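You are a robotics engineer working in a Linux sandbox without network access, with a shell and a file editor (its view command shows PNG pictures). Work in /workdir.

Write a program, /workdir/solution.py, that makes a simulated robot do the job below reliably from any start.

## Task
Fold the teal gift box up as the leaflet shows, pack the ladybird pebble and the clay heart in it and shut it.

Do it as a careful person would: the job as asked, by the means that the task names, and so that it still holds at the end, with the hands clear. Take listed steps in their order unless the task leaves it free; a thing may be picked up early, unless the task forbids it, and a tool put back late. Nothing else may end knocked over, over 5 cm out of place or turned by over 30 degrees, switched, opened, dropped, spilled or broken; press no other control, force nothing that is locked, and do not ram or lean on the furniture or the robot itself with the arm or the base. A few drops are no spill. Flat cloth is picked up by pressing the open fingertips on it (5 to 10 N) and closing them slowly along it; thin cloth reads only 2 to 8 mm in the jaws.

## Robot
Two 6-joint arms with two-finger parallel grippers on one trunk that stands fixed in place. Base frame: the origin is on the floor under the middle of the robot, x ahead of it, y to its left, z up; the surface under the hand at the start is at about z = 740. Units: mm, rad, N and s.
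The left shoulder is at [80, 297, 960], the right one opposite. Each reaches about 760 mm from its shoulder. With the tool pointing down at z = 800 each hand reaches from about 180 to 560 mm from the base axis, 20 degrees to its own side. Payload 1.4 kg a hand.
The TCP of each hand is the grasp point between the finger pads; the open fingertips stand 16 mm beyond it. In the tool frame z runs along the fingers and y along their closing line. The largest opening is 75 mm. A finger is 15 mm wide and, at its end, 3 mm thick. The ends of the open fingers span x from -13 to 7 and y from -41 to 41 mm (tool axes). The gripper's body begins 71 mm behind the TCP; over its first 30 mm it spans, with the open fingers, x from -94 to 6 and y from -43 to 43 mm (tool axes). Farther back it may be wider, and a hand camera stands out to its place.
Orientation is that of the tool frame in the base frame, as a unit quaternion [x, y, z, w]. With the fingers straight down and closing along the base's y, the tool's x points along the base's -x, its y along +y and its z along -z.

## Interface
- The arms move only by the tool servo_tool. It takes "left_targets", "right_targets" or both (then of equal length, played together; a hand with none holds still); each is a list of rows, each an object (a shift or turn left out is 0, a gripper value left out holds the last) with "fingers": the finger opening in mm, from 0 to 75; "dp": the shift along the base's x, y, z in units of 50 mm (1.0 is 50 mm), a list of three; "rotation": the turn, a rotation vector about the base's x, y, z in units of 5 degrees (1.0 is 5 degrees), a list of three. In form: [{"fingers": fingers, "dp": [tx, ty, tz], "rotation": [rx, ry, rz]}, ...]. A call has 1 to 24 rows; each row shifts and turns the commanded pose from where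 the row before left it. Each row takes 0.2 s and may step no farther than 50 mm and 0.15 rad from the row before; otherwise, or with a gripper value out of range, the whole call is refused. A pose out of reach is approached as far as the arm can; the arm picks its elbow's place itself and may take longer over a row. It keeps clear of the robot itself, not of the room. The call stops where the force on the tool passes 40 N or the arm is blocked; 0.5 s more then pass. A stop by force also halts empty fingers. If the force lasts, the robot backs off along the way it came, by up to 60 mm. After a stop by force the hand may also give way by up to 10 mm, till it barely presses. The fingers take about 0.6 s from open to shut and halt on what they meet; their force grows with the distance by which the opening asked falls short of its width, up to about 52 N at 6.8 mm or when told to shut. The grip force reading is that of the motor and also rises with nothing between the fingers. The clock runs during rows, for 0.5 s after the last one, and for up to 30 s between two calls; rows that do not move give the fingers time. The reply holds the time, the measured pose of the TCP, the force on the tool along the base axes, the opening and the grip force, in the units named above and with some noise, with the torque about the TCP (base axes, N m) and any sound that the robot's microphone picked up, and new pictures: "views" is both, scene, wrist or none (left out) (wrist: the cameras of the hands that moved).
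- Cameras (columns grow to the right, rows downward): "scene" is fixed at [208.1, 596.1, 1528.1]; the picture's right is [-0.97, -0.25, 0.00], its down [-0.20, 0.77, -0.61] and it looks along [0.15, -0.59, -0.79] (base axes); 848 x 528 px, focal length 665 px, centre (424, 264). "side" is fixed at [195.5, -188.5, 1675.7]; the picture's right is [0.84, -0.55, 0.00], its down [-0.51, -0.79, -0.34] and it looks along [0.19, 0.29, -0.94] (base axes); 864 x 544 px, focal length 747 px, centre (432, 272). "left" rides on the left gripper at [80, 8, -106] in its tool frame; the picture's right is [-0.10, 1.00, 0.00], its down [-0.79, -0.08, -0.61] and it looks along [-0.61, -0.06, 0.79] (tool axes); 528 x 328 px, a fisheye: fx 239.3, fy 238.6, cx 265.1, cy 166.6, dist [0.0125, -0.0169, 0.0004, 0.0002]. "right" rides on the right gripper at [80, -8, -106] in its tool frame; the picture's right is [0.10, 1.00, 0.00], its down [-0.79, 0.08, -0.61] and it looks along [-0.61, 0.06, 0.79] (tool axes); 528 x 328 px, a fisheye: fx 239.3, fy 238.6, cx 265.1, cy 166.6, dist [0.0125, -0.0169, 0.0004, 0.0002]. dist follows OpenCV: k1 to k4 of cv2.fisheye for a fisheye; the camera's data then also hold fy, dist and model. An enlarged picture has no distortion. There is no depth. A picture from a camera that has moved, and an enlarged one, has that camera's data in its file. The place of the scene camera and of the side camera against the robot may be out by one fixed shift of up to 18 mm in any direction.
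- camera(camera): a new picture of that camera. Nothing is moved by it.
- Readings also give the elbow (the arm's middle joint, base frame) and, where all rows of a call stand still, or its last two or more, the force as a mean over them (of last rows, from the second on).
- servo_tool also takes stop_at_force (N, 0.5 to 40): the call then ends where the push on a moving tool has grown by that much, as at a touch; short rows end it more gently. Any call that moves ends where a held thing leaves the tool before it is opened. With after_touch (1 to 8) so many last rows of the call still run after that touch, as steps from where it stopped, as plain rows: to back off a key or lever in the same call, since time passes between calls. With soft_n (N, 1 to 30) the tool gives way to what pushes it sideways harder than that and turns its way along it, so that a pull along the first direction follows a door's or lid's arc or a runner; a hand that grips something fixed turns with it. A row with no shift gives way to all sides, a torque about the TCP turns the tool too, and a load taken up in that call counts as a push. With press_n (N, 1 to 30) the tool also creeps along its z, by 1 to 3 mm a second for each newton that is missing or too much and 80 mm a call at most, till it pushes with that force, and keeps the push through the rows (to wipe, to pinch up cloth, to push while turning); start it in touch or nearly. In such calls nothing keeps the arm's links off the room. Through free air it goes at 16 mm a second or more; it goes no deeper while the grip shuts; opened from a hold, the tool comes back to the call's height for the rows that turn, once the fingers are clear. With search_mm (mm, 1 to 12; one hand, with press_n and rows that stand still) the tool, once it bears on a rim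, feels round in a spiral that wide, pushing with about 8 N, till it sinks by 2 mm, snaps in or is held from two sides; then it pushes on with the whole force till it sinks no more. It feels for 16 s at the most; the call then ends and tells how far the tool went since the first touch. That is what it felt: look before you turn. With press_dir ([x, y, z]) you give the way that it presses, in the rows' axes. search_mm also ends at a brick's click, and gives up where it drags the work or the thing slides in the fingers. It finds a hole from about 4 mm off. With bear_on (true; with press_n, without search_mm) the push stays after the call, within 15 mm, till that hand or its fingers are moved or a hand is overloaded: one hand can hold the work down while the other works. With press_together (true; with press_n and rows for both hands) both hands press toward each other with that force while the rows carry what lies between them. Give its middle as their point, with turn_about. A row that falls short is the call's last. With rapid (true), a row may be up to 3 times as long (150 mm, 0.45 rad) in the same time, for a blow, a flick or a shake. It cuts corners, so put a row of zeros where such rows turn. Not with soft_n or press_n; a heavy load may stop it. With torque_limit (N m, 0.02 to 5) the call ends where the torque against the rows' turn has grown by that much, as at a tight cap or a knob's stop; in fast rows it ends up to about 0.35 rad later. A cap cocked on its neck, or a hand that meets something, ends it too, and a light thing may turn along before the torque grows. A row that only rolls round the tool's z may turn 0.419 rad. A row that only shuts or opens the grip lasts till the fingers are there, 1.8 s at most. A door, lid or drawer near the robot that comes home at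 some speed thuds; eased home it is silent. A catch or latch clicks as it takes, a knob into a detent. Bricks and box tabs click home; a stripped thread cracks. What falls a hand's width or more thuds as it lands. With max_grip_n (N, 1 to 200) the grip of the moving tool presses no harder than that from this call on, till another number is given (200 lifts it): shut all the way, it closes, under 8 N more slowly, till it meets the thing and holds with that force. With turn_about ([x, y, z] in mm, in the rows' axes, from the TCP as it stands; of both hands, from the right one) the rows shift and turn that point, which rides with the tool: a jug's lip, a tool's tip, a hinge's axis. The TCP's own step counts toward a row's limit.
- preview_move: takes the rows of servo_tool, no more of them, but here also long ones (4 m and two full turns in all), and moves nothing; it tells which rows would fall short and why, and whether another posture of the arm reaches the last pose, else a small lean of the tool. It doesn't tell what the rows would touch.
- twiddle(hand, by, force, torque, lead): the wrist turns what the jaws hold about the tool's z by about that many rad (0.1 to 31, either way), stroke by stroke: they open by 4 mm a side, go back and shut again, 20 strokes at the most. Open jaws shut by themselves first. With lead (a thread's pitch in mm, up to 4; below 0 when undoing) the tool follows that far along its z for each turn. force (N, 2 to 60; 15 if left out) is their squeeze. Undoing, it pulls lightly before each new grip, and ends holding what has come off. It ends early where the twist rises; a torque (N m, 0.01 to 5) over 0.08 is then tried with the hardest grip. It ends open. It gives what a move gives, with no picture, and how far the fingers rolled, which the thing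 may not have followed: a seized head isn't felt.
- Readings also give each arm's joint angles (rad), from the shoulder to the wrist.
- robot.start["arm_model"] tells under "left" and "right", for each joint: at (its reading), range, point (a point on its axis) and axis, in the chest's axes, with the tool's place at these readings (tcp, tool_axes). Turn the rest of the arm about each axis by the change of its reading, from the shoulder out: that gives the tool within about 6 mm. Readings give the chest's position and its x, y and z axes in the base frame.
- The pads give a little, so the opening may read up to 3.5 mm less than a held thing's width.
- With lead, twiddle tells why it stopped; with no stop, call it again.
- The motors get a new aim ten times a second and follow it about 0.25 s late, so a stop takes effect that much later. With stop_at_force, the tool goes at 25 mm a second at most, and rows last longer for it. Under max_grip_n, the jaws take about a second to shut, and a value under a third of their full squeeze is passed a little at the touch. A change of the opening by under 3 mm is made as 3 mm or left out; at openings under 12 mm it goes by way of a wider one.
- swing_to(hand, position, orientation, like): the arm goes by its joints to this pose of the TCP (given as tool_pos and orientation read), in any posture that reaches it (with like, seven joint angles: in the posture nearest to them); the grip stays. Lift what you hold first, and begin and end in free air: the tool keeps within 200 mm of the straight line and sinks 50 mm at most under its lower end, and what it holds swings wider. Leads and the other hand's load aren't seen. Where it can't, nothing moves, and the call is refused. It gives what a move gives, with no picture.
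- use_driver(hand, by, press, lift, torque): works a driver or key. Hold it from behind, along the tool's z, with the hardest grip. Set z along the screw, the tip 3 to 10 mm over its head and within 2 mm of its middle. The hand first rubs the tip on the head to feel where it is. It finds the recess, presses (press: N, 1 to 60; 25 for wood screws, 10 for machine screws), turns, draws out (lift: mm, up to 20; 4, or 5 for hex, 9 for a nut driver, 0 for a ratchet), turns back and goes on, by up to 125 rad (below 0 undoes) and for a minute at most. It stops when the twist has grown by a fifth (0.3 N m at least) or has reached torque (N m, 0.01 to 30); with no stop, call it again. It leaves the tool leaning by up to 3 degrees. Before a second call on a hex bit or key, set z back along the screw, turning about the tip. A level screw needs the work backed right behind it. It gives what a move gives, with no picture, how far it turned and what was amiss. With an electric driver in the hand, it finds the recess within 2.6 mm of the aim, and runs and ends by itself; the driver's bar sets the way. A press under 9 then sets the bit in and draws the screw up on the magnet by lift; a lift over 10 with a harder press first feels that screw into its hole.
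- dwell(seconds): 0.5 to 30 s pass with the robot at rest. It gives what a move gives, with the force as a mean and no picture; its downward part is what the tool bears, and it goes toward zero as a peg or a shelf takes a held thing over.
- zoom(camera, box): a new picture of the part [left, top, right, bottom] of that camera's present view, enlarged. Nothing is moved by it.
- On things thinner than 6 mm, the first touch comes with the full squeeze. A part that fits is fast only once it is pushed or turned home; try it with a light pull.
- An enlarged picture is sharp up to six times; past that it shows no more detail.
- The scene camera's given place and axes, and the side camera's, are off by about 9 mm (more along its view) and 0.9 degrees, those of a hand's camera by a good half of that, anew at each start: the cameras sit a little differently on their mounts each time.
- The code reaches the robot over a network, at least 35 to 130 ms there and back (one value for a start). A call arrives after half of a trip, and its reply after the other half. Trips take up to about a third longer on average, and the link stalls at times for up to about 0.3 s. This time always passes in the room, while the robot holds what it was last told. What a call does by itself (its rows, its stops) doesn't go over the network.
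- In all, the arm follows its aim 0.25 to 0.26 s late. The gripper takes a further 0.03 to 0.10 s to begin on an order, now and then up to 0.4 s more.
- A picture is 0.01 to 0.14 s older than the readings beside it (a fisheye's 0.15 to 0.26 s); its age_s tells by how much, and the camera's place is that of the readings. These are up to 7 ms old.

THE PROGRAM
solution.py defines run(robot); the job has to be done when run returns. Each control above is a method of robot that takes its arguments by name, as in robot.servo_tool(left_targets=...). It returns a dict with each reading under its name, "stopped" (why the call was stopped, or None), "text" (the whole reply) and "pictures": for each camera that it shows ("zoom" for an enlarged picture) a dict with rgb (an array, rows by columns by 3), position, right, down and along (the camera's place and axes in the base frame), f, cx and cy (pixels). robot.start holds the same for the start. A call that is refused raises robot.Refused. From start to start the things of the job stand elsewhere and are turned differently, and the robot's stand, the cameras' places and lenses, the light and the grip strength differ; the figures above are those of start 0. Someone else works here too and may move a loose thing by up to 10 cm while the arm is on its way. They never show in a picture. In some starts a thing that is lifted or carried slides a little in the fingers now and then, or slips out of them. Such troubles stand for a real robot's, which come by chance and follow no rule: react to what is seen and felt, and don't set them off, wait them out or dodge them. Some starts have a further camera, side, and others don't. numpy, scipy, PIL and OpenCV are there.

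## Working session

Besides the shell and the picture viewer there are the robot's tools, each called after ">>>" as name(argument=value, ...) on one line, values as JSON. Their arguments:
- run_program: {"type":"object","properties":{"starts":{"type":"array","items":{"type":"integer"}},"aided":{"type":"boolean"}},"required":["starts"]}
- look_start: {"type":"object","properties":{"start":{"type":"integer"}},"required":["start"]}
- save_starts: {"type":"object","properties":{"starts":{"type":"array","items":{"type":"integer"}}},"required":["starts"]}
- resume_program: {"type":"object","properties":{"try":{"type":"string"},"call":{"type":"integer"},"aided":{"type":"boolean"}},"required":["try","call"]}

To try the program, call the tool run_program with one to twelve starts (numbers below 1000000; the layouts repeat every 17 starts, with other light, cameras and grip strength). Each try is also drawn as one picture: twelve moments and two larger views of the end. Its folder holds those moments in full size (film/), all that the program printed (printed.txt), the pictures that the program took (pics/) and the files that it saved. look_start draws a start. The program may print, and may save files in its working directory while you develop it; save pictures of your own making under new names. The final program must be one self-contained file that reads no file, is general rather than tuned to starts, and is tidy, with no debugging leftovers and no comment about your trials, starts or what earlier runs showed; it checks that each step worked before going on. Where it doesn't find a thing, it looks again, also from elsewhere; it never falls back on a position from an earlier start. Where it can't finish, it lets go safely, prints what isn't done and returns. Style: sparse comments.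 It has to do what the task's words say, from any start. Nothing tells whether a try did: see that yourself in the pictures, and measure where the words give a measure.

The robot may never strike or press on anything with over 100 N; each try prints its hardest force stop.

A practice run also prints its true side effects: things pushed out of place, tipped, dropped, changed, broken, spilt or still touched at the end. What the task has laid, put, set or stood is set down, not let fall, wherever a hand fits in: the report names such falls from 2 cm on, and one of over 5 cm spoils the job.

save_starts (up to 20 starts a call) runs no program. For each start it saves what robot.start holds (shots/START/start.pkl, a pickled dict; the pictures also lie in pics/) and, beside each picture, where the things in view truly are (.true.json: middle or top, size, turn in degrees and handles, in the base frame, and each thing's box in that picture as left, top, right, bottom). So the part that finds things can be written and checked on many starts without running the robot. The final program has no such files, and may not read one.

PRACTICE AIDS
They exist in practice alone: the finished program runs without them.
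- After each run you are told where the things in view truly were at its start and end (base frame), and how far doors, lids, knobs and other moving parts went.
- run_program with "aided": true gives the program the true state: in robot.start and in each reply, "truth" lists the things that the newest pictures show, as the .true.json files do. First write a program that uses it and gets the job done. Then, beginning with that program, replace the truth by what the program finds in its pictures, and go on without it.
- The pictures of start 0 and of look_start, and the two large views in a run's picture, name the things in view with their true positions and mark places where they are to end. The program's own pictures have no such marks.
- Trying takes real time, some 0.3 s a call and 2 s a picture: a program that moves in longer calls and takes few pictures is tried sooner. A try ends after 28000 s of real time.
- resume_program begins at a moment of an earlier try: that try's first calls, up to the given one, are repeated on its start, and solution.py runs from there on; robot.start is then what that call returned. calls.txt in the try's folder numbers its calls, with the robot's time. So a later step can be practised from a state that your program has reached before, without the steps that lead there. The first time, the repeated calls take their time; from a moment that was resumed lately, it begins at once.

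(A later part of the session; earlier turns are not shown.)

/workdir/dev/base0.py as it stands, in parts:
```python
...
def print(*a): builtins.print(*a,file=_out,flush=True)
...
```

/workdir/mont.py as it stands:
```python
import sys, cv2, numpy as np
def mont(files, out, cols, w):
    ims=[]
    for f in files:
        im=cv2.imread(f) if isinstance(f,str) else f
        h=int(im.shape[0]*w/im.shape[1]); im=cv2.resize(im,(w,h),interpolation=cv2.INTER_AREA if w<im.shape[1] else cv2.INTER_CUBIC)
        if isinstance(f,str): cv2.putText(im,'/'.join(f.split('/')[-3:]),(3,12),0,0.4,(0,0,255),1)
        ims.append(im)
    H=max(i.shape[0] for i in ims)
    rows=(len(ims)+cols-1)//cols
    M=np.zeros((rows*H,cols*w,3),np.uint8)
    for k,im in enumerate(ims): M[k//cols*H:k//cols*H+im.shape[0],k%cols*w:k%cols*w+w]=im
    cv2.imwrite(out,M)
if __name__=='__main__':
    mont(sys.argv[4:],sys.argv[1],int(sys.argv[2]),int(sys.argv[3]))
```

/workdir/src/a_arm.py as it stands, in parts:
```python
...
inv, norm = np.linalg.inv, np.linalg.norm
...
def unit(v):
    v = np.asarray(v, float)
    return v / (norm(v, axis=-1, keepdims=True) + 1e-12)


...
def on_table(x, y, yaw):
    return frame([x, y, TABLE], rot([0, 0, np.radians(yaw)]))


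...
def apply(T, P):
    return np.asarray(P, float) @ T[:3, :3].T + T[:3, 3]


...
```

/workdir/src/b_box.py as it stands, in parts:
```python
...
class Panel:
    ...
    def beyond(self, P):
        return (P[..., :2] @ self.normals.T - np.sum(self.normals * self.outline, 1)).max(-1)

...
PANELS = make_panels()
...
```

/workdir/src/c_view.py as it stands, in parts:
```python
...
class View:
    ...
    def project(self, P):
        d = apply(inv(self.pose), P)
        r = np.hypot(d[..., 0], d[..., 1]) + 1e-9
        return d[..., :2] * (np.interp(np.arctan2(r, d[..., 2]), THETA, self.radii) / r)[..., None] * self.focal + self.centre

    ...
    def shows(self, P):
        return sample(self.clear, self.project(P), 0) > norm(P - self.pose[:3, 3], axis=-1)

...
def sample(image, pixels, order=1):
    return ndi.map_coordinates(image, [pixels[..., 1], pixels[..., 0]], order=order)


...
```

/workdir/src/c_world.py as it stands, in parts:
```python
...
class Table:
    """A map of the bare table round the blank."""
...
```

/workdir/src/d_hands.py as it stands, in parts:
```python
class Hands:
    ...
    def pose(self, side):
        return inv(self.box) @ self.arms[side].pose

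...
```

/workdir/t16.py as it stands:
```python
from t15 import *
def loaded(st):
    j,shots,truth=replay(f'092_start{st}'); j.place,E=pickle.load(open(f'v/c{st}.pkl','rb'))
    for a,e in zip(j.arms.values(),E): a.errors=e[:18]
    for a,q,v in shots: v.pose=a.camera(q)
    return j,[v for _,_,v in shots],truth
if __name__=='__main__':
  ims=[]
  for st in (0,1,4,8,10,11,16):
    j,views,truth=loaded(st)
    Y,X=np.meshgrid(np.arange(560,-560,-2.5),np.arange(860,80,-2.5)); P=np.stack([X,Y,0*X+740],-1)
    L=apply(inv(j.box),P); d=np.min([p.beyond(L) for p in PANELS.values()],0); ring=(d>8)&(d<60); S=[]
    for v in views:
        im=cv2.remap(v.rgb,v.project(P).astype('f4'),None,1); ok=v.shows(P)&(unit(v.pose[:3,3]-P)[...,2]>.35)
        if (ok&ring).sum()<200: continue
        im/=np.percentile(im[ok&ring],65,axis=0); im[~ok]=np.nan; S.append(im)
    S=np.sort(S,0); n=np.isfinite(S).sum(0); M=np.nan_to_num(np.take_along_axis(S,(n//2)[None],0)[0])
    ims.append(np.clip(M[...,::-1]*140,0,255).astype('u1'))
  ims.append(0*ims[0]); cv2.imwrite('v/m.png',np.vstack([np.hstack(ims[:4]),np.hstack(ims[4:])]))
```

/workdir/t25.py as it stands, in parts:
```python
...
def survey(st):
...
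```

```bash
cd /workdir && cat src/f_job.py src/g_run.py; cat build.sh; cat dev/x3.py; ls dev
```

```text
class Job(Folder):
    """The steps in their order, each one checked and tried again where need be."""

    attempt = 0
    outcomes = ()  # the hinge angles that the move under way may leave, likeliest first

    def ensure(self, done, action, *arguments, tries=4):
        why = "it didn't work out"
        for attempt in range(tries):
            try:
                if done():
                    return
                self.attempt, self.outcomes = attempt, ()
                action(*arguments)
            except Trouble as trouble:
                why = trouble
                print("trouble:", trouble)
                self.recover()
        if not done():
            raise Trouble(why)

    def clear_hands(self):
        """The hand that holds the box leaves last, unless it is in the other one's way."""
        clear = set()
        for careful, side in product((True, True, True, False), (-self.holder, self.holder)):
            if side not in clear:
                with suppress(Trouble):
                    if careful and self.aim(side)[2, 3] < 140:
                        self.back_out(side)
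                    self.rest(side)
                    clear.add(side)

    def recover(self):
        self.clear_hands()
        with suppress(Trouble):
            self.look({name: angle for name, angle in self.angles.items() if angle > 3}, *self.outcomes)

    def plan_places(self):
        """Where the back wall is raised, with the lid still flat, and where the rest is folded."""
        def squeeze(angles, place, room):
            return 6 * max(0, room - self.table.margin(corners(angles, place)).min(), self.table.near_edge + 65 - place[0])

        places = [STATION + (x, y, 0) for x, y in product(range(-120, 61, 10), range(-80, 81, 10))]
        self.station = min(places, key=lambda p: norm((p - STATION - (20, 0, 0)) * (5, 1, 0)) + squeeze({"back": 90}, p, 60))
        yaws = steps(self.place[2], STATION[2], 15)
        self.outset = min((p for p in places if p[0] + 0.4 * p[1] < 372), key=lambda p: norm(p - self.station) + max(squeeze({}, turned(p, yaw), 20) for yaw in yaws))

    def leeway(self, P):
        """How far these points lie from where the card and the hands will pass."""
        places = [*np.linspace(self.place, self.outset, 5), self.station] + [turned(self.outset, yaw) for yaw in steps(self.place[2], STATION[2], 10)]
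        card = np.concatenate([dots({}, place) for place in places])[:, :2]
        x, y, _ = np.abs(apply(inv(on_table(*self.station)), np.c_[P, 0 * P[:, 0]]) + (0, 65, 0)).T
        return np.minimum(KDTree(card).query(P)[0] - 12, np.maximum(x - 310, y - 85))

    def parking(self, item, free):
        P = Table.GRID[::2, ::2, :2].reshape(-1, 2)
        side = -1 if item.place[1] > 0 else 1
        P = P[(P[:, 0] > max(self.table.near_edge + 50, 290)) & (norm(P - self.arms[side].point[0, :2], axis=1) < 540)]
        merit = np.minimum(np.minimum(free(P), self.table.margin(P) + 25), 62) - 0.02 * norm(P - (470, -300 * side), axis=1)
        return P[merit.argmax()]

    def grasps(self, item, leans):
        near = -1 if item.place[1] > 0 else 1
        for side, (x, y, turn), lean in product((near, -near), item.grips, leans):
            hand = tool((-2 * sin(lean), 0, 6), (sin(lean), 0, cos(lean)), OUTWARD)
            poses = [on_table(*item.place) @ frame((x, y, 0), rot(np.radians(turn + flip) * UP)) @ hand for flip in (0, 180)]
            for T in sorted(poses, key=lambda T: T[:2, 0] @ (1, side)):
                if self.roomy(side, [T, shifted(T, 0, 0, 50)], 66):
                    yield side, lean, T

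    def carry(self, item, side, start, end, height):
        """Picks the item up and sets it down again; poses are in the robot's frame."""
        arm, start, end = self.arms[side], inv(self.box) @ start, inv(self.box) @ end
        self.rest(-side)
        self.swing(side, shifted(start, 0, 0, 45), 66)
        self.follow(side, [(start, (0, 0, -1))] * 6)
        self.grip(side, 0, 24)
        if not 33 < arm.opening < 52:
            raise Trouble(f"the {item.name} wasn't caught")
        self.go(side, shifted(start, 0, 0, 25), step=12, carrying=True)
        item.place = np.r_[(self.box @ end)[:2, 3], 0]
        self.swing(side, backed(end, height), carrying=True)
        self.go(side, backed(end, 6), end, (end, (0, 0, -2)), step=10, carrying=True)
        self.show("carry", side); self.snap("carry", side)
        self.go(side, *[(end, (0, 0, 0), arm.opening + 11)] * 4, backed(end, height), step=12, max_grip_n=200)

    def out_of_way(self, item):
        self.find(item)
        return self.leeway(item.place[None, :2])[0] > 40

    def park(self, item, free):
        x, y = self.parking(item, free)
        for (side, lean, T), turn in product(list(self.grasps(item, (0, 20, 32, 43))), (150, 120, 90, 60)):
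            camera = np.array([cos(turn), -side * sin(turn), 0])
            end = tool((x, y, T[2, 3]), cos(lean) * UP + sin(lean) * camera, camera)
            if self.roomy(side, [end, backed(end, 40)], 66):
                return self.carry(item, side, T, end, 30)
        raise Trouble(f"the {item.name} is out of reach")

    def pack(self, item, slot):
        self.find(item)
        for side, lean, T in self.grasps(item, (32, 22)):
            return self.carry(item, side, T, self.box @ tool((26 * slot, 2, 9 + (32 - lean) / 3), (0, -sin(32), cos(32)), FRONTWARD), 85)
        self.park(item, lambda P: norm(P - self.place[:2], axis=1) - 160)

    def packed(self, item):
        """Looks into the tray for an item that ought to lie there."""
        if item.place is None or (np.abs(apply(inv(self.box), item.place)[:2]) > (76, 49)).any():
            return False
        side = min(NAME, key=lambda side: abs(self.aim(side)[0, 3]))
        self.swing(side, tool((-20, -25, 130), (0.35, -0.2, 1), OUTWARD, side), 0)
        self.look()
        floor = apply(self.box, list(product(range(-72, 73, 2), range(-46, 47, 2), [14])))
        view = self.view(side, floor)
        self.snap("inside", side); self.note(item.name, 4 * sample(np.uint8(item.colour(view.rgb)), view.project(floor), 0).sum())
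        return sample(np.uint8(item.colour(view.rgb)), view.project(floor), 0).sum() > 100

    def lies_at(self, goal, tolerance):
        return norm((self.place - goal)[:2] * (1, 0.7)) < tolerance and abs(wrap(self.place[2] - goal[2])) < tolerance / 3

    def bring(self, goal, spots, tolerance, tries=10):
        def push():
            miss = np.r_[goal[:2] - self.place[:2], wrap(goal[2] - self.place[2])]
            level = turned(goal, self.place[2])
            cramped = abs(miss[2]) > 25 and norm(level - self.place) > 35 and self.table.margin(apply(self.box, PIVOT))[0] < 235
            self.clear_hands()
            if self.locked(1):
                self.drag(1, goal)
            else:
                self.slide(level if cramped else goal + np.clip(0.2 * miss, -8, 8) * (1, 1, 0.4), spots)
            self.rest()
            self.look(spread=(40, 40, 18))

        self.ensure(lambda: self.lies_at(goal, tolerance), push, tries=tries)

    def centre(self):
        with suppress(Trouble):
            self.bring(self.station, SIDE_SPOTS, 14, 2)

    def raise_back(self):
        self.hold(-1, (165, 18), 40, (0.75, 0, 1), 20)
        if self.angles["back"] < 6:
            self.prise(1, "back", (95, 107), 33, gap=3.5, skew=-5)
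            self.rest(1)
            self.look({"back": 12})
        if self.angles["back"] > 5:
            self.outcomes = {"back": 77, "lid": 0, ("wing", 1): 0}, {"back": 40}, {}
            self.swing_wall("back", (80, 195), (0.8, -0.1, 1), 138, (1.5, 1.2), 12)
            self.rest(1)
            self.look(*self.outcomes)

    def raise_front(self):
        self.centre()
        if self.angles["front"] < 7:
            self.prise(1, "front", (50, -110), 28 + 3 * self.attempt)
            self.rest(1)
            self.look({"front": 12})
        if self.angles["front"] > 6:
            self.hold(-1, (42, 23), 24, (0.5, -0.12, 1))
            self.outcomes = {"front": 75}, {}
            self.swing_wall("front", (42, -110), (0.8, -0.25, 1), 132, (6, 3.5), 10, (75, 35))
            self.let_go(-1)
            self.rest()
            self.look(*self.outcomes)

    def lift(self, side):
        return apply(folded(self.angles)["inner", side], (side * 210.7, 0, 0))[2]

    def lift_flap(self, side):
        self.prise(side, ("inner", side), (side * 210.7, -25), 42, 12, (5, 7, 3.5, 8)[self.attempt])
        self.rest(side)
        self.look({("inner", side): 16})

    def turn_ear(self, side, wall):
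        self.centre()
        self.hold(-side, (35, -2), 38, (0.6, -0.03, 1))
        ear = wall + " ear", side
        self.outcomes = {wall: min(self.angles[wall], 64), ear: 97}, {ear: 45}, {}
        self.fold_ear(side, wall)
        self.rest(side)
        self.look(*self.outcomes)

    def stand_walls(self, side):
        for wall in WALLS:
            if self.angles[wall] < 69:
                self.brace(side, [wall])
                self.let_go(side)
        bias = -1.4
        for least in (85, 84, 81, 78):
            self.rest(side)
            self.look(dict.fromkeys(WALLS, 73))
            self.brace(side, WALLS, bias)
            self.bear(side, 18)
            self.look(dict.fromkeys(WALLS, 88), {})
            if min(self.angles[wall] for wall in WALLS) > least:
                return
            bias += 0.08 * (self.angles["front"] - self.angles["back"])
            self.let_go(side)
        raise Trouble("the long walls don't stand")

    def lock_side(self, side):
        self.centre()
        self.ensure(lambda: self.locked(side) or self.lift(side) > 7, self.lift_flap, side)
        if self.locked(-side):
            self.steady(-side, 6, -5, 52)
            self.bear(-side, 6)
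            self.look()
        else:
            self.stand_walls(-side)
        self.latching, self.outcomes = side, self.roll_outcomes(side)
        if not self.locked(side):
            self.latched.discard(side)
            self.roll(side)
        self.latch(side)
        if self.locked(-side):
            self.release(-side)
        else:
            self.let_go(-side)

    def stays_locked(self, side):
        """Looks along the side wall, from where it shows if it has sprung back."""
        self.rest(-side)
        self.swing(side, tool((85, -15, 130), (0, -0.5, 1), FRONTWARD, side), 0)
        self.look(*self.roll_outcomes(side))
        self.rest(side)
        return self.locked(side)

    def roll_outcomes(self, side):
        home = {"front": 89, "back": 89, ("front ear", side): 90, ("back ear", side): 90, **flap(side, 90, 88, 91)}
        walls = {} if self.locked(-side) else dict.fromkeys(WALLS, 70)
        return home, *[{**walls, **flap(side, *angles)} for angles in ((50, 30, 75), (50, 0, 78), (45, 5, 25), (10, 5, 80), (0, 0, 20))]

    def locked(self, side):
        outer, top, inner = (self.angles[name] for name in flap(side, 0, 0, 0))
        return outer > 82 and top + inner > 165

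    def hold_tray(self, side):
        if not self.arms[side].load.any():
            self.steady(side, 15)
            self.look()

    def turn_tuck(self):
        self.hold_tray(-1)
        self.outcomes = {"lid": 0, "tuck": 70}, {"tuck": 100}, {"tuck": 30}, {}
        self.bend_tuck(1, 120 + 10 * self.attempt)
        self.rest(1)
        self.look(*self.outcomes)

    def turn_wing(self, side):
        self.hold_tray(-side)
        self.outcomes = {"lid": 0, ("wing", side): 94}, {("wing", side): 50}, {}
        self.fold_wing(side, 165 + 2.5 * self.attempt)
        self.rest(side)
        self.look(*self.outcomes)

    def shut_lid(self):
        if self.attempt and self.angles["lid"] < 25:
            self.fold_lid()
        self.lean_on(-1)
        self.look()
        self.outcomes = {"lid": 91, "tuck": 89}, {"lid": 50, "tuck": 70}, {"lid": 10, "tuck": 70, ("wing", -1): 90, ("wing", 1): 90}
        self.shut(1, 8 + 6 * self.attempt)
        self.let_go(-1)
        self.rest()
        self.look(*self.outcomes)

    def prepare(self):
        self.ensure(lambda: self.table, self.survey, tries=3)
        self.plan_places()
        self.mark("survey")
        for item in self.items.values():
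            with suppress(Trouble):
                self.ensure(lambda: self.out_of_way(item), self.park, item, self.leeway, tries=2)
        self.rest()
        self.look()
        self.mark("parked")
        self.bring(self.outset, SPOTS, 20)

    def raise_walls(self):
        self.ensure(lambda: self.angles["back"] > 62, self.raise_back)
        self.let_go(-1)
        self.rest()
        self.look({"back": 77})
        self.mark("back")
        self.bring(self.station, LOW_SPOTS, 10)
        self.mark("station")
        for side in NAME:
            self.ensure(lambda: self.lift(side) > 8, self.lift_flap, side)
        self.mark("flaps")
        self.ensure(lambda: self.angles["front"] > 62, self.raise_front)

    def turn_ears(self):
        for side in (1, -1):
            for wall in WALLS[::-1]:
                self.ensure(lambda: self.angles[wall + " ear", side] > 72, self.turn_ear, side, wall)
            self.let_go(-side)
            self.rest()
            self.look({wall: self.angles[wall] for wall in WALLS})

    def lock_sides(self):
        for side in (1, -1, 1):  # the first wall is pressed home again once the tray is square
            self.latching = None
            self.ensure(lambda: self.latching and self.stays_locked(side), self.lock_side, side)
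            self.mark("lock" + NAME[side] + str(len(self.latched)))

    def pack_items(self):
        self.centre()
        for slot, item in self.items.items():
            self.ensure(lambda: self.packed(item), self.pack, item, slot, tries=6)
        self.rest()
        self.look()

    def fold_lid(self):
        self.ensure(lambda: self.angles["tuck"] > 52, self.turn_tuck, tries=6)
        for side in (1, -1):
            self.ensure(lambda: self.angles["wing", side] > 88, self.turn_wing, side)
            self.release(-side)
            self.rest()
            self.look()

    def close(self):
        self.ensure(lambda: self.angles["lid"] > 86, self.shut_lid)

    STEPS = {
        prepare: "laying the blank ready", raise_walls: "raising the front and back walls", turn_ears: "folding the ears in",
        lock_sides: "locking the side walls", pack_items: "packing the pebble and the heart", fold_lid: "folding the lid's flaps", close: "shutting the lid",
    }


def run(robot):
    job, undone = Job(robot), dict(Job.STEPS)
    try:
        for step in Job.STEPS:
            step(job)
            del undone[step]
    except (Trouble, robot.Refused) as trouble:
        print(f"Stopped because {trouble}. Not done: {', '.join(undone.values())}.")
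        with suppress(robot.Refused):
            job.clear_hands()
#!/bin/bash
cat src/*.py dev/dbg.py "$@" > solution.py; python3 -c "import ast;ast.parse(open('solution.py').read())"
def main(j): chain(j)
arm.py
base0.py
base1.py
cal15.py
cal7.py
dbg.py
e1.py
e2.py
e3.py
fake.py
kin.py
track0.py
util.py
x1.py
x2.py
x3.py
```

```bash
cd /workdir && cat dev/dbg.py; cat t25.py; cat final.py; ls runs/128_start49/pics | head -50; ls shots | head -60; ls shots/49 shots/49/pics; ls *.pkl
```

```text
import pickle, builtins, traceback, zlib, base64, time, sys
np.set_printoptions(precision=1, suppress=True, linewidth=200)
_out=open('out.txt','w')
def print(*a): builtins.print(*a,file=_out,flush=True)
TN={'front wall':'front','back wall':'back','lid':'lid','tuck flap':'tuck'}
for _s,_n in NAME.items():
    for _a,_b in (('front ear','front ear'),('back ear','back ear'),('lid wing','wing'),('outer wall','outer'),('wall top','top'),('inner wall','inner')): TN[f'{_n} {_a}']=(_b,_s)
def short(k): return k if isinstance(k,str) else ''.join(w[0] for w in k[0].split())+'?RL'[k[1]]
def fmt(A): return ' '.join(f'{short(k)}={v:.0f}' for k,v in A.items() if abs(v)>1.5)
class Spy:
    def __init__(s,robot):
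        s.r=robot; s.start=robot.start; s.Refused=robot.Refused; s.n=globals().get('N0',0); s.truth={}; s.log=[]; s.moved=0; s.t=0; s.note(robot.start)
    def note(s,r):
        for t in r.get('truth',[]): s.truth[t['name'].replace('teal gift box ','')]=dict(t,n=s.n)
    def fresh(s): return {k:t for k,t in s.truth.items() if t['n']>=s.moved}
    def true_angles(s): return {TN[k]:s.fresh()[k]['now'] for k in TN if k in s.fresh()}
    def __getattr__(s,name):
        def f(**kw):
            r=getattr(s.r,name)(**kw); s.n+=1
            if 'left_tool_pos' in r: s.moved=s.n; s.t=r['time']; s.last=r
            s.note(r)
            s.log.append(dict(n=s.n,name=name,r={k:v for k,v in r.items() if k!='pictures'}))
            for l in r['text'].split('\n'):
                if not l.startswith(('left_','right_','time','chest','left joints','right joints','taken','stops so far')) and 'times; it has' not in l and l.strip(): print('  >>',s.n,l[:200])
            return r
        return f
class Debug:
    trace=0
    def go(s,side,*path,**kw):
        if not s.trace or len(path)<8: return super().go(side,*path,**kw)
        for k in range(0,len(path),s.trace):
            super().go(side,*path[k:k+s.trace],**dict(kw,views='wrist')); T,G=s.pose(side),s.aim(side); b=s.robot.truth['teal gift box']
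            s.save(s.robot.last['pictures'][NAME[side]],'tr')
            print('  ',s.robot.n,k+s.trace,T[:3,3].round(),'e',(T-G)[:3,3].round(),np.degrees(rotvec(T[:3,:3]@G[:3,:3].T)).round(),'F',(s.box[:3,:3].T@s.robot.last[NAME[side]+'_wrist_force']).round(),'o',s.arms[side].opening,'g',s.robot.last[NAME[side]+'_gripper_force'],b['centre'],b['yaw'],fmt(s.robot.true_angles()))
    def show(s,tag,*sides):
        for h in sides:
            T,G=s.pose(h),s.aim(h)
            print('   #',s.robot.n,tag,'?RL'[h],'p',T[:3,3],'err',(T-G)[:3,3],'F',s.box[:3,:3].T@s.robot.last[NAME[h]+'_wrist_force'],'o',s.arms[h].opening,'g',s.robot.last[NAME[h]+'_gripper_force'])
    def save(s,p,tag): cv2.imwrite(f'p{s.robot.n:03d}_{tag}.jpg',p['rgb'][...,::-1])
    def snap(s,tag,*cams,at=(0,20,60),w=520,quiet=False):
        for cam in cams or ('scene',):
            if cam in NAME: s.save(s.robot.camera(camera=NAME[cam])['pictures'][NAME[cam]],tag); continue
            if not hasattr(s,'_c'+cam): setattr(s,'_c'+cam,s.robot.camera(camera=cam)['pictures'][cam])
            c=getattr(s,'_c'+cam); d=apply(s.box,at)-c['position']; z=d@c['along']
            u=d@c['right']/z*c['f']+c['cx']; v=d@c['down']/z*c['f']+c['cy']; k=w/2*c['f']/z
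            s.save(s.robot.zoom(camera=cam,box=[int(max(0,u-k)),int(max(0,v-k*.63)),int(min(u+k,c['rgb'].shape[1])),int(min(v+k*.63,c['rgb'].shape[0]))])['pictures']['zoom'],tag)
        b=s.robot.truth.get('teal gift box')
        if b and not quiet: print(s.robot.n,' ',tag,b['centre'],b['yaw'],b['tilt'],fmt({k:v for k,v in s.robot.true_angles().items() if abs(v-s.angles[k])>1.5}))
    def note(s,*a): print(s.robot.n,*a)
    def mark(s,tag):
        st=dict(job={k:getattr(s,k,None) for k in ('place','angles','station','outset','G','bearing','latched')},table=vars(s.table),items={h:i.place for h,i in s.items.items()},
                arms={h:{k:getattr(a,k) for k in ('errors','command','aim_q','load','lead','mount')} for h,a in s.arms.items()},
                start=dict(arm_model=s.robot.start['arm_model'],pictures={n:dict(s.robot.start['pictures'][n],rgb=0*s.robot.start['pictures'][n]['rgb']) for n in NAME.values()}))
        open(f'mark_{tag}.txt','w').write(f'\nSTATE={base64.b64encode(zlib.compress(pickle.dumps(st)))!r}\nN0={s.robot.n}\n'); print('MARK',tag,s.robot.n,f't={s.robot.t:.0f} cpu={time.process_time():.0f}')
    def restore(s,st):
        vars(s).update(st['job']); s.table=Table.__new__(Table); vars(s.table).update(st['table'])
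        for h in NAME: vars(s.arms[h]).update(st['arms'][h]); s.items[h].place=st['items'][h]
RAW=[]; LOOKS=[]
class View(View):
    def __init__(s,picture,pose,balls):
        RAW.append((dict(picture,rgb=cv2.imencode('.jpg',picture['rgb'][...,::-1],[1,96,7,0x111111])[1]),pose,balls)); super().__init__(picture,pose,balls)
class Oracle(Debug,Job):
    cheat=False; patience=3
    def recover(s):
        s.patience-=1
        if s.patience<0: raise KeyboardInterrupt
        super().recover()
    def mine(s,x,y,yaw):
        T=s.G@on_table(x,y,yaw); return np.array([*T[:2,3],wrap(np.degrees(np.arctan2(T[1,0],T[0,0]))+90)-90])
    def true_place(s):
        t=s.robot.fresh(); b=s.robot.truth['teal gift box']
        F=folded({**s.angles,**s.robot.true_angles()}); P=[[0,0]]; Q=[b['centre'][:2]]
        for k,n in TN.items():
            if k in t and (isinstance(n,str) or n[0] in('outer','top','inner')): P.append(apply(F[n],PANELS[n].hinge)[:2]); Q.append(t[k]['pivot'][:2])
        P,Q=np.array(P)@[1,1j],np.array(Q)@[1,1j]; z=np.sum((Q-Q.mean())*np.conj(P-P.mean()))+3000*np.exp(1j*np.radians(b['yaw'])); z/=abs(z); c=Q.mean()-z*P.mean()
        return np.array([c.real,c.imag,np.degrees(np.angle(z))] if np.abs(c+z*P-Q).max()<2 else [*b['centre'][:2],b['yaw']])
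    def calibrate(s,shots):
        pickle.dump((RAW[-len(shots):],[(a.name,q) for a,q,_ in shots]),open(f'cal{s.robot.n}.pkl','wb'))
        r=super().calibrate(shots); s.snap('cal'); s.G=s.box@inv(on_table(*s.true_place())); return r
    def look(s,*guesses,**kw):
        RAW.clear(); d=dict(n=s.robot.n,place=s.place,angles=dict(s.angles),guesses=guesses,kw=kw,who=sys._getframe(1).f_code.co_name); fail=None
        try: super().look(*guesses,**kw)
        except Trouble as e: fail=e
        s.snap(d['who'],quiet=True); P=s.mine(*s.true_place()); A=s.robot.true_angles(); tilt=s.robot.truth['teal gift box']['tilt']
        LOOKS.append(dict(d,raw=RAW[:],arms={h:dict(vars(a)) for h,a in s.arms.items()},last={k:v for k,v in s.robot.last.items() if k not in('truth','pictures')},true=(P,A,tilt),got=(s.place,dict(s.angles))))
        print(s.robot.n,d['who'],P,*[f'tilt {tilt}']*(tilt>1),fmt({k:v for k,v in A.items() if abs(v-d['angles'][k])>1.5}),'| err',(s.place-P+180)%360-180,fmt({k:s.angles[k]-v for k,v in A.items()}),f'sh {s.fit.share:.2f}','FAIL'*bool(fail),'BAD'*bool(norm((s.place-P+180)%360-180)>4 or max([abs(s.angles[k]-v) for k,v in A.items()],default=0)>8))
        if s.cheat and (fail or norm(s.place-P)>2.5 or max([abs(s.angles[k]-v) for k,v in A.items()],default=0)>4): s.place=P; s.angles={**s.angles,**A}; print('   CHEAT')
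        elif fail: raise fail
    def track(s,*a):
        s.fit=super().track(*a); return s.fit
    def find(s,item):
        super().find(item); t=s.robot.truth.get(item.name)
        if t: P=s.mine(*t['centre'][:2],t['yaw']); print(s.robot.n,item.name,P,t['centre'][2],t['tilt'],'err',item.place[:2]-P[:2],round(wrap(item.place[2]-P[2])))
def run(robot):
    spy=Spy(robot)
    try:
        st=pickle.loads(zlib.decompress(base64.b64decode(STATE))) if 'STATE' in globals() else None
        if st: spy.start=dict(spy.start,**st['start'])
        j=Oracle(spy)
        if st: j.restore(st)
        main(j)
    except Trouble as e: print('TROUBLE',e)
    except KeyboardInterrupt: print('ABORT')
    except Exception: print(traceback.format_exc())
    finally: pickle.dump(spy.log,open('log.pkl','wb')); pickle.dump(LOOKS,open('looks.pkl','wb'))
def chain(j,first='prepare',last='close'):
    names=[f.__name__ for f in j.STEPS]
    for n in names[names.index(first):names.index(last)+1]: getattr(j,n)(); j.mark(n)
def closeup(j,side,P,half,tag):
    arm,lens=j.arms[side],j.lenses[side]; m=np.clip(lens.project(apply(inv(arm.camera(arm.links)),P)),half,lens.size-half)
    j.save(j.robot.zoom(camera=arm.name,box=[int(p) for p in (*m-half,*m+half)])['pictures']['zoom'],tag)
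import glob,zlib,base64,os
from t16 import *
from mont import mont
def state(f):
    g={}; exec(open(f).read(),g); return pickle.loads(zlib.decompress(base64.b64decode(g['STATE'])))
def survey(st):
    fs=sorted(glob.glob(f'runs/*_start{st}/mark_survey.txt'))
    if not fs:
        j,views,_=loaded(st); return j,views
    d=os.path.dirname(fs[-1]); S=state(fs[-1]); FR.start=dict(pickle.load(open('shots/7/start.pkl','rb')),**S['start']); j=Fake(FR); j.place=S['job']['place']
    for h in NAME: vars(j.arms[h]).update(S['arms'][h]); j.items[h].place=S['items'][h]
    raw,qs=pickle.load(open(sorted(glob.glob(d+'/cal*.pkl'))[0],'rb')); views=[]
    for (p,pose,balls),(name,q) in zip(raw,qs):
        v=View(dict(p,rgb=cv2.imdecode(p['rgb'],1)[...,::-1]),pose,balls); v.pose=j.arms[-1 if name=='left' else 1].camera(q); views.append(v)
    return j,views
if __name__=='__main__':
    import matplotlib
import glob,re,ast
s=''.join(open(f).read() for f in sorted(glob.glob('src/*.py')))
s=re.sub(r'(?m)^ *(self\.(show|snap|mark|note)\(|print\("trouble:"|self\.shade = ).*\n','',s)
assert not re.search(r'self\.(show|snap|mark|note)\(',s); ast.parse(s); open('solution.py','w').write(s); print(s.count('\n'),'lines')
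000_left.json
000_left.png
000_right.json
000_right.png
000_scene.json
000_scene.png
000_side.json
000_side.png
006_left.json
006_left.png
009_left.json
009_left.png
013_left.json
013_left.png
016_left.json
016_left.png
020_left.json
020_left.png
024_left.json
024_left.png
027_left.json
027_left.png
031_left.json
031_left.png
035_left.json
035_left.png
038_left.json
038_left.png
042_left.json
042_left.png
046_left.json
046_left.png
049_left.json
049_left.png
053_right.json
053_right.png
056_right.json
056_right.png
060_right.json
060_right.png
063_right.json
063_right.png
067_right.json
067_right.png
071_right.json
071_right.png
074_right.json
074_right.png
078_right.json
078_right.png
0
1
10
1000
1001
1002
1003
1004
1005
1006
1007
1008
1009
1010
1011
1012
1013
1014
1015
1016
1017
1018
11
12
13
14
15
16
2
3
4
49
5
6
7
8
9
shots/49:
pics
start.pkl

shots/49/pics:
000_left.json
000_left.png
000_left.true.json
000_right.json
000_right.png
000_right.true.json
000_scene.json
000_scene.png
000_scene.true.json
000_side.json
000_side.png
000_side.true.jsonls: cannot access '*.pkl': No such file or directory
```

```bash
cd /workdir && cat mont.py; cat sm.py; cat ed.py; cat t33.py; df -h /workdir | tail -1; nproc
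```

```text
import sys, cv2, numpy as np
def mont(files, out, cols, w):
    ims=[]
    for f in files:
        im=cv2.imread(f) if isinstance(f,str) else f
        h=int(im.shape[0]*w/im.shape[1]); im=cv2.resize(im,(w,h),interpolation=cv2.INTER_AREA if w<im.shape[1] else cv2.INTER_CUBIC)
        if isinstance(f,str): cv2.putText(im,'/'.join(f.split('/')[-3:]),(3,12),0,0.4,(0,0,255),1)
        ims.append(im)
    H=max(i.shape[0] for i in ims)
    rows=(len(ims)+cols-1)//cols
    M=np.zeros((rows*H,cols*w,3),np.uint8)
    for k,im in enumerate(ims): M[k//cols*H:k//cols*H+im.shape[0],k%cols*w:k%cols*w+w]=im
    cv2.imwrite(out,M)
if __name__=='__main__':
    mont(sys.argv[4:],sys.argv[1],int(sys.argv[2]),int(sys.argv[3]))
# sm.py RUN [pattern]: compact summary
import sys,glob,re
for d in sorted(glob.glob(f'runs/{sys.argv[1]}*'),key=lambda d:int(d.split('start')[1])):
    print('==',d); L=open(d+'/out.txt').read().split('\n'); out=[]; pr=[]
    for l in L:
        m=re.match(r'   # (\d+) prise.* o ([\d.]+) g ([\d.]+)',l)
        if m: pr.append(f'{float(m[2]):.0f}/{float(m[3]):.0f}'); continue
        if l.startswith('   #') or 'left the tool' in l or not l.strip(): continue
        if pr: l+=' {'+' '.join(pr)+'}'; pr=[]
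        l=re.sub(r' (feL|beL|oL|tL|iL|feR|beR|oR|tR|iR)=(8[6-9]|9[0-4]|-?[23])\b','',l); l=re.sub(r'(\d\d)\.\d?(?=[ ,\]])',r'\1',l); l=re.sub(r' +',' ',l).replace(', 741]',']').replace(', 742]',']')
        if l.strip()=='CHEAT': 
            if out: out[-1]+=' CHEAT'
            continue
        out.append(l)
    out=[l for l in out if 'stops so far' not in l and not re.search(r' cal |MARK| carry ',l) or len(sys.argv)>2 and 'MARK' in sys.argv[2] and 'MARK' in l]
    out=[re.sub(r' sh 0\.[6-9]\d| err \[ ?-?[01]\.\d? +-?[01]\.\d? +-?0\.\d? *\]| (lid|wR|wL)=-?2\b|\(the readings.*|; the commanded.*','',l).rstrip(' |') for l in out if len(sys.argv)<3 or re.search(sys.argv[2],l)]
    for l in out[-int(sys.argv[3] if len(sys.argv)>3 else 22):]: print(l[:170])
def sub(f,a,b,n=1):
    s=open(f).read(); assert s.count(a)==n or (n==0 and a in s),(s.count(a),a); open(f,'w').write(s.replace(a,b))
def cut(f,a,b,new):
    s=open(f).read(); i=s.index(a); j=s.index(b,i+1) if b else len(s); open(f,'w').write(s[:i]+new+s[j:])
import pickle,sys,numpy as np
np.set_printoptions(precision=0,suppress=True,linewidth=200)
L=pickle.load(open(f'runs/{sys.argv[1]}/log.pkl','rb'))
for e in L:
    r=e['r']
    if int(sys.argv[2])<=e['n']<=int(sys.argv[3]):
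        b=[(t['centre'],t['yaw'],t['tilt']) for t in r.get('truth',[]) if t['name']=='teal gift box']
        if 'left_tool_pos' in r: print(e['n'],e['name'][:5],r['time'],*[f"| {np.array(r[h+'_tool_pos'])} F{np.array(r[h+'_wrist_force'])} o{r[h+'_opening']} g{r[h+'_gripper_force']}" for h in ('left','right')],'STOP' if r['stopped'] else '',*b)
        else: print(e['n'],e['name'],*b)
/dev/vda        252G  4.3G   77G   6% /
2
```

```bash
cd /workdir && cat t16.py dev/fake.py; cat > t40.py <<'E'
from t25 import *
import sys
def hsv(c): return cv2.cvtColor(np.float32(c).reshape(-1,1,3),cv2.COLOR_RGB2HSV).reshape(-1,3)
for st in [0,1,2,3,4,5,7,8,9,10,11,*range(15,34),36,*range(44,54)]:
    try: j,views=survey(st)
    except Exception as e: print(st,'--',e); continue
    G=Table.GRID; apart=np.min([p.beyond(apply(inv(j.box),G)) for p in PANELS.values()],0)
    line=f'{st:2d}'
    for vs in (views[:13],views[13:]):
        T=[];B=[];I={-1:[],1:[]}
        for v in vs:
            rgb=cv2.remap(v.rgb,np.float32(v.project(G)),None,cv2.INTER_LINEAR)
            seen=v.shows(G)&(unit(v.pose[:3,3]-G)[...,2]>0.35)
            b=seen&(apart>8)&(apart<60)
            if b.sum()>60: T.append(np.percentile(rgb[b],65,axis=0))
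            b=seen&(apart<-8)
            if b.sum()>60: B.append(np.median(rgb[b],axis=0))
            for h,it in j.items.items():
                if it.place is None: continue
                P=apply(on_table(*it.place),np.array([(x,y,18) for x in range(-8,9,2) for y in range(-8,9,2)]))
                if v.shows(P).all() and norm(P[0]-v.pose[:3,3])<500: I[h].append(np.median(np.stack([sample(v.rgb[...,c],v.project(P)) for c in range(3)],1),axis=0))
        t=np.median(T,0); b=np.median(B,0)
        line+=f' | T {t[0]/t[1]:.2f} {t[2]/t[1]:.2f} B {b[0]/b[1]:.2f} {b[2]/b[1]:.2f}'
        for h in I:
            if I[h]: c=np.median(I[h],0); x=hsv(c/255)[0]; line+=f' {"?HP"[h]} {(x[0]+180)%360+180:.0f}/{x[1]:.2f}'
            else: line+='           '
    print(line)
E
python3 t40.py
```

```text
from t15 import *
def loaded(st):
    j,shots,truth=replay(f'092_start{st}'); j.place,E=pickle.load(open(f'v/c{st}.pkl','rb'))
    for a,e in zip(j.arms.values(),E): a.errors=e[:18]
    for a,q,v in shots: v.pose=a.camera(q)
    return j,[v for _,_,v in shots],truth
if __name__=='__main__':
  ims=[]
  for st in (0,1,4,8,10,11,16):
    j,views,truth=loaded(st)
    Y,X=np.meshgrid(np.arange(560,-560,-2.5),np.arange(860,80,-2.5)); P=np.stack([X,Y,0*X+740],-1)
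    L=apply(inv(j.box),P); d=np.min([p.beyond(L) for p in PANELS.values()],0); ring=(d>8)&(d<60); S=[]
    for v in views:
        im=cv2.remap(v.rgb,v.project(P).astype('f4'),None,1); ok=v.shows(P)&(unit(v.pose[:3,3]-P)[...,2]>.35)
        if (ok&ring).sum()<200: continue
        im/=np.percentile(im[ok&ring],65,axis=0); im[~ok]=np.nan; S.append(im)
    S=np.sort(S,0); n=np.isfinite(S).sum(0); M=np.nan_to_num(np.take_along_axis(S,(n//2)[None],0)[0])
    ims.append(np.clip(M[...,::-1]*140,0,255).astype('u1'))
  ims.append(0*ims[0]); cv2.imwrite('v/m.png',np.vstack([np.hstack(ims[:4]),np.hstack(ims[4:])]))
import pickle,glob,sys
def load(*extra):
    g={}
    src=''.join(open(f).read() for f in sorted(glob.glob('/workdir/src/*.py')))+''.join(open(f).read() for f in extra)
    src+='''
import pickle
np.set_printoptions(precision=1, suppress=True, linewidth=200)
def short(k): return k if isinstance(k,str) else ''.join(w[0] for w in k[0].split())+'?RL'[k[1]]
class FR:
    start=pickle.load(open('/workdir/shots/7/start.pkl','rb'))
class Fake(Job):
    trace=0
    def play(s,rows,*a,**kw):
        for h,r in rows.items():
            a=s.arms[h]; a.q=a.aim_q
            for x in r: a.opening=a.opening if x[1] is None else x[1]
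        s.rows=getattr(s,'rows',0)+max(map(len,rows.values()))
    def wait(s,t): pass
    def show(s,*a): pass
    def note(s,*a): print(*a)
    def snap(s,*a,**k): pass
    def look(s,*a,**k): s.angles={**s.angles,**(a[0] if a else {})}
    def bear(s,*a): pass
    def latch(s,h): s.latched.add(h); super().latch(h)
    def resync(s,*a): pass
    def grip(s,side,o,force=0): s.arms[side].opening=40 if force==24 else o
    def recover(s): raise
    def mark(s,*a): pass
    def packed(s,i): return norm(i.place[:2]-s.place[:2])<50
    def report(s,side,T,opening=0,angles=None,tag='',n=4):
        arm=s.arms[side]; G=s.box@T; out=apply(G,[-45,0,-182])-arm.point[0]
        q,miss=arm.solve(G,np.array([-np.arctan2(out[1],out[0]),.8,1.5,.8,1.57,0]),arm.true)
        b=arm.balls(q,opening); P=b[:,:3]; o=s.arms[-side]; ob=o.balls(o.aim_q,o.opening); F=folded({**s.angles,**(angles or {})})
        G_={short(k):p.distance(apply(inv(s.box@F[k]),P))-1.5 for k,p in PANELS.items()}
        G_['table']=P[:,2]-TABLE; G_['plat']=np.maximum(P[:,0]-170,P[:,2]-900); G_['ARM']=(norm(P[:,None]-ob[:,:3],axis=-1)-ob[:,3]).min(-1)
        L=sorted(((v-b[:,3]).min(),k,(v-b[:,3]).argmin()) for k,v in G_.items())
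        print(tag,T[:3,3].round(),'ok' if arm.posture(G) is not None else 'NO',f'miss {miss:.0f}',np.degrees(q).round(),' '.join(f'{k}:{d:.0f}({i})' for d,k,i in L[:n]))
def fake():
    j=Fake(FR)
    j.place=STATION.copy()
    if 'STATE' in globals():
        j.place=np.array(STATE['place']); j.angles=dict(STATE['angles'])
        for h,a in j.arms.items():
            for k,v in STATE['arms'][h].items(): setattr(a,k,np.array(v))
            a.load=np.r_[a.load,0,0,0][:6]; a.q=a.aim_q; a.opening=0
    return j
'''
    exec(compile(src,'all','exec'),g); return g
 0 | T 0.94 1.00 B 0.44 1.07 P 360/0.68 H 321/0.26 | T 0.92 1.00 B 0.43 1.05            H 326/0.32
 1 | T 0.94 1.00 B 0.42 1.00 P 360/0.68 H 330/0.31 | T 0.97 1.00 B 0.43 1.03 P 361/0.67 H 332/0.36
 2 | T 0.95 1.00 B 0.42 1.01 P 360/0.67            | T 0.96 0.96 B 0.41 1.01 P 362/0.70 H 334/0.35
 3 | T 0.92 1.02 B 0.39 1.08 P 360/0.63 H 327/0.35 | T 0.92 1.02 B 0.41 1.06            H 327/0.35
 4 | T 0.96 1.02 B 0.41 1.02 P 361/0.72 H 329/0.33 | T 0.97 0.99 B 0.42 1.03 P 361/0.70 H 334/0.35
 5 | T 1.00 0.94 B 0.45 0.95 P 362/0.73 H 340/0.34 | T 0.99 0.93 B 0.45 0.95            H 342/0.38
 7 | T 0.95 0.98 B 0.43 1.01 P 361/0.65            | T 0.97 0.99 B 0.45 1.03 P 360/0.64 H 328/0.30
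 8 | T 0.96 1.01 B 0.45 1.05 P 360/0.66            | T 0.97 0.99 B 0.47 1.04 P 362/0.62 H 331/0.30
 9 | T 0.99 1.00 B 0.44 1.00 P 360/0.70 H 333/0.31 | T 0.98 1.00 B 0.43 1.04 P 360/0.69 H 333/0.35
10 | T 0.91 1.01 B 0.41 1.01 P 360/0.69 H 313/0.20 | T 0.90 1.01 B 0.40 1.05 P 361/0.65 H 323/0.29
11 | T 0.96 0.96 B 0.44 0.98 P 363/0.64 H 334/0.31 | T 0.99 0.98 B 0.47 1.01            H 335/0.36
15 -- [Errno 2] No such file or directory: 'runs/092_start15/cal.pkl'
16 | T 0.98 0.96 B 0.43 0.96 P 362/0.73 H 345/0.40 | T 0.94 0.94 B 0.41 0.97 P 364/0.59 H 336/0.34
17 | T 1.02 0.96 B 0.45 1.01 P 362/0.71 H 336/0.35 | T 0.98 0.98 B 0.44 1.03            H 333/0.36
18 | T 0.96 1.01 B 0.43 1.02 P 360/0.68 H 327/0.28 | T 0.99 0.96 B 0.46 1.01 P 362/0.71 H 336/0.36
19 | T 0.98 0.95 B 0.43 0.98 P 362/0.73            | T 0.95 1.00 B 0.43 1.03 P 361/0.68 H 330/0.34
20 | T 1.02 0.95 B 0.48 1.01 P 361/0.68 H 341/0.40 | T 0.95 1.01 B 0.44 1.04            H 330/0.36
21 | T 0.98 0.97 B 0.43 0.97 P 362/0.74 H 337/0.35 | T 0.95 0.98 B 0.41 1.02 P 360/0.63 H 333/0.35
22 | T 0.97 0.95 B 0.42 0.96 P 362/0.71 H 338/0.34 | T 0.95 0.96 B 0.40 0.98            H 336/0.35
23 | T 0.94 1.00 B 0.40 1.00 P 360/0.69            | T 0.96 0.97 B 0.42 1.01 P 363/0.70 H 335/0.35
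24 | T 0.96 0.97 B 0.43 0.99 P 361/0.68            | T 0.97 0.98 B 0.45 1.01                      
25 | T 0.94 1.01 B 0.46 1.05 P 361/0.66            | T 0.95 0.99 B 0.44 1.04 P 362/0.68 H 330/0.29
26 | T 0.91 1.03 B 0.43 1.04 P 360/0.65 H 319/0.24 | T 0.87 1.06 B 0.39 1.10 P 358/0.62 H 307/0.26
27 | T 0.94 1.01 B 0.41 1.01 P 360/0.68 H 325/0.26 | T 0.96 1.02 B 0.43 1.05 P 361/0.62 H 328/0.34
28 | T 0.97 0.96 B 0.47 0.98 P 362/0.56 H 336/0.32 | T 0.97 0.99 B 0.46 1.01            H 334/0.35
29 | T 0.94 0.98 B 0.42 1.00 P 361/0.72 H 331/0.31 | T 0.96 0.99 B 0.41 1.01 P 361/0.65 H 332/0.36
30 | T 0.98 1.01 B 0.43 1.01 P 361/0.70            | T 0.99 1.00 B 0.43 1.05 P 361/0.66 H 331/0.36
31 | T 1.01 0.96 B 0.48 0.97 P 364/0.68 H 331/0.25 | T 0.95 0.98 B 0.50 1.01 P 361/0.65 H 327/0.31
32 | T 0.97 0.97 B 0.43 1.00 P 361/0.70            | T 0.93 1.01 B 0.41 1.05 P 361/0.60 H 328/0.34
33 | T 0.94 1.04 B 0.42 1.04 P 360/0.67 H 335/0.38 | T 0.93 1.04 B 0.42 1.05 P 357/0.51 H 325/0.35
36 | T 1.04 0.93 B 0.46 0.95 P 362/0.74            | T 0.95 0.98 B 0.43 1.01 P 362/0.72 H 333/0.33
44 | T 0.95 1.05 B 0.42 1.06 P 359/0.67 H 321/0.31 | T 0.92 1.04 B 0.42 1.07 P 359/0.57 H 322/0.33
45 | T 0.99 0.96 B 0.46 0.99 P 362/0.65 H 335/0.34 | T 1.00 0.95 B 0.47 0.99            H 338/0.37
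46 | T 0.92 1.00 B 0.41 1.02 P 361/0.69 H 324/0.28 | T 0.93 1.01 B 0.41 1.04 P 360/0.62 H 327/0.34
47 | T 0.91 1.02 B 0.39 1.02 P 359/0.61            | T 0.97 0.98 B 0.41 1.02 P 361/0.68 H 336/0.37
48 | T 0.99 0.95 B 0.46 0.96 P 363/0.67 H 338/0.35 | T 0.94 1.01 B 0.42 1.04 P 360/0.66 H 330/0.36
49 | T 0.92 1.07 B 0.40 1.08 P 358/0.68            | T 0.87 1.13 B 0.37 1.18 P 355/0.64 H 299/0.30
50 | T 0.92 1.05 B 0.41 1.06 P 359/0.64 H 331/0.36 | T 0.93 1.10 B 0.42 1.13 P 357/0.61 H 312/0.30
51 | T 0.96 0.98 B 0.44 1.04 P 360/0.65 H 330/0.34 | T 0.93 0.99 B 0.42 1.03            H 332/0.35
52 | T 0.96 0.97 B 0.44 0.97 P 362/0.69 H 332/0.30 | T 0.95 0.95 B 0.45 0.97 P 363/0.68 H 336/0.34
53 | T 0.94 0.96 B 0.41 0.99 P 362/0.71            | T 0.95 0.97 B 0.42 0.98 P 362/0.69 H 335/0.34
```

```bash
cd /workdir && cat > t41.py <<'E'
import glob,cv2,numpy as np
for st in [0,1,2,3,4,5,7,8,9,10,11,*range(16,34),36,*range(44,54)]:
    d=sorted(glob.glob(f'runs/*_start{st}/pics/049_left.png'))
    if not d: continue
    d=d[-1][:-12]; line=f'{st:2d}'
    for n in ('left','right'):
        def est(fs):
            rgb=np.concatenate([cv2.GaussianBlur(cv2.imread(f)[...,::-1].astype('f4'),(0,0),0.7).reshape(-1,3) for f in fs])
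            pale=rgb[rgb.min(1)>0.6*rgb.max(1)+15]
            return np.median(pale/pale[:,1:2],0),len(pale)/len(rgb)
        fs=sorted(glob.glob(d+f'0*_{n}.png'))
        (a,s),(b,t)=est(fs[:1]),est(fs[1:14])
        line+=f' | {a[0]:.2f} {a[2]:.2f} ({s:.2f})  {b[0]:.2f} {b[2]:.2f}'
    print(line)
E
python3 t41.py
```

```text
45 | 1.01 0.95 (0.67)  1.01 0.97 | 1.02 0.95 (0.76)  1.02 0.95
49 | 0.92 1.05 (0.60)  0.92 1.05 | 0.89 1.12 (0.65)  0.89 1.11
50 | 0.92 1.01 (0.61)  0.94 1.02 | 0.96 1.07 (0.73)  0.95 1.08
52 | 0.90 0.86 (0.68)  0.98 0.96 | 0.98 0.94 (0.70)  0.97 0.95
53 | 0.94 0.95 (0.60)  0.94 0.96 | 0.95 0.97 (0.63)  0.95 0.96
```

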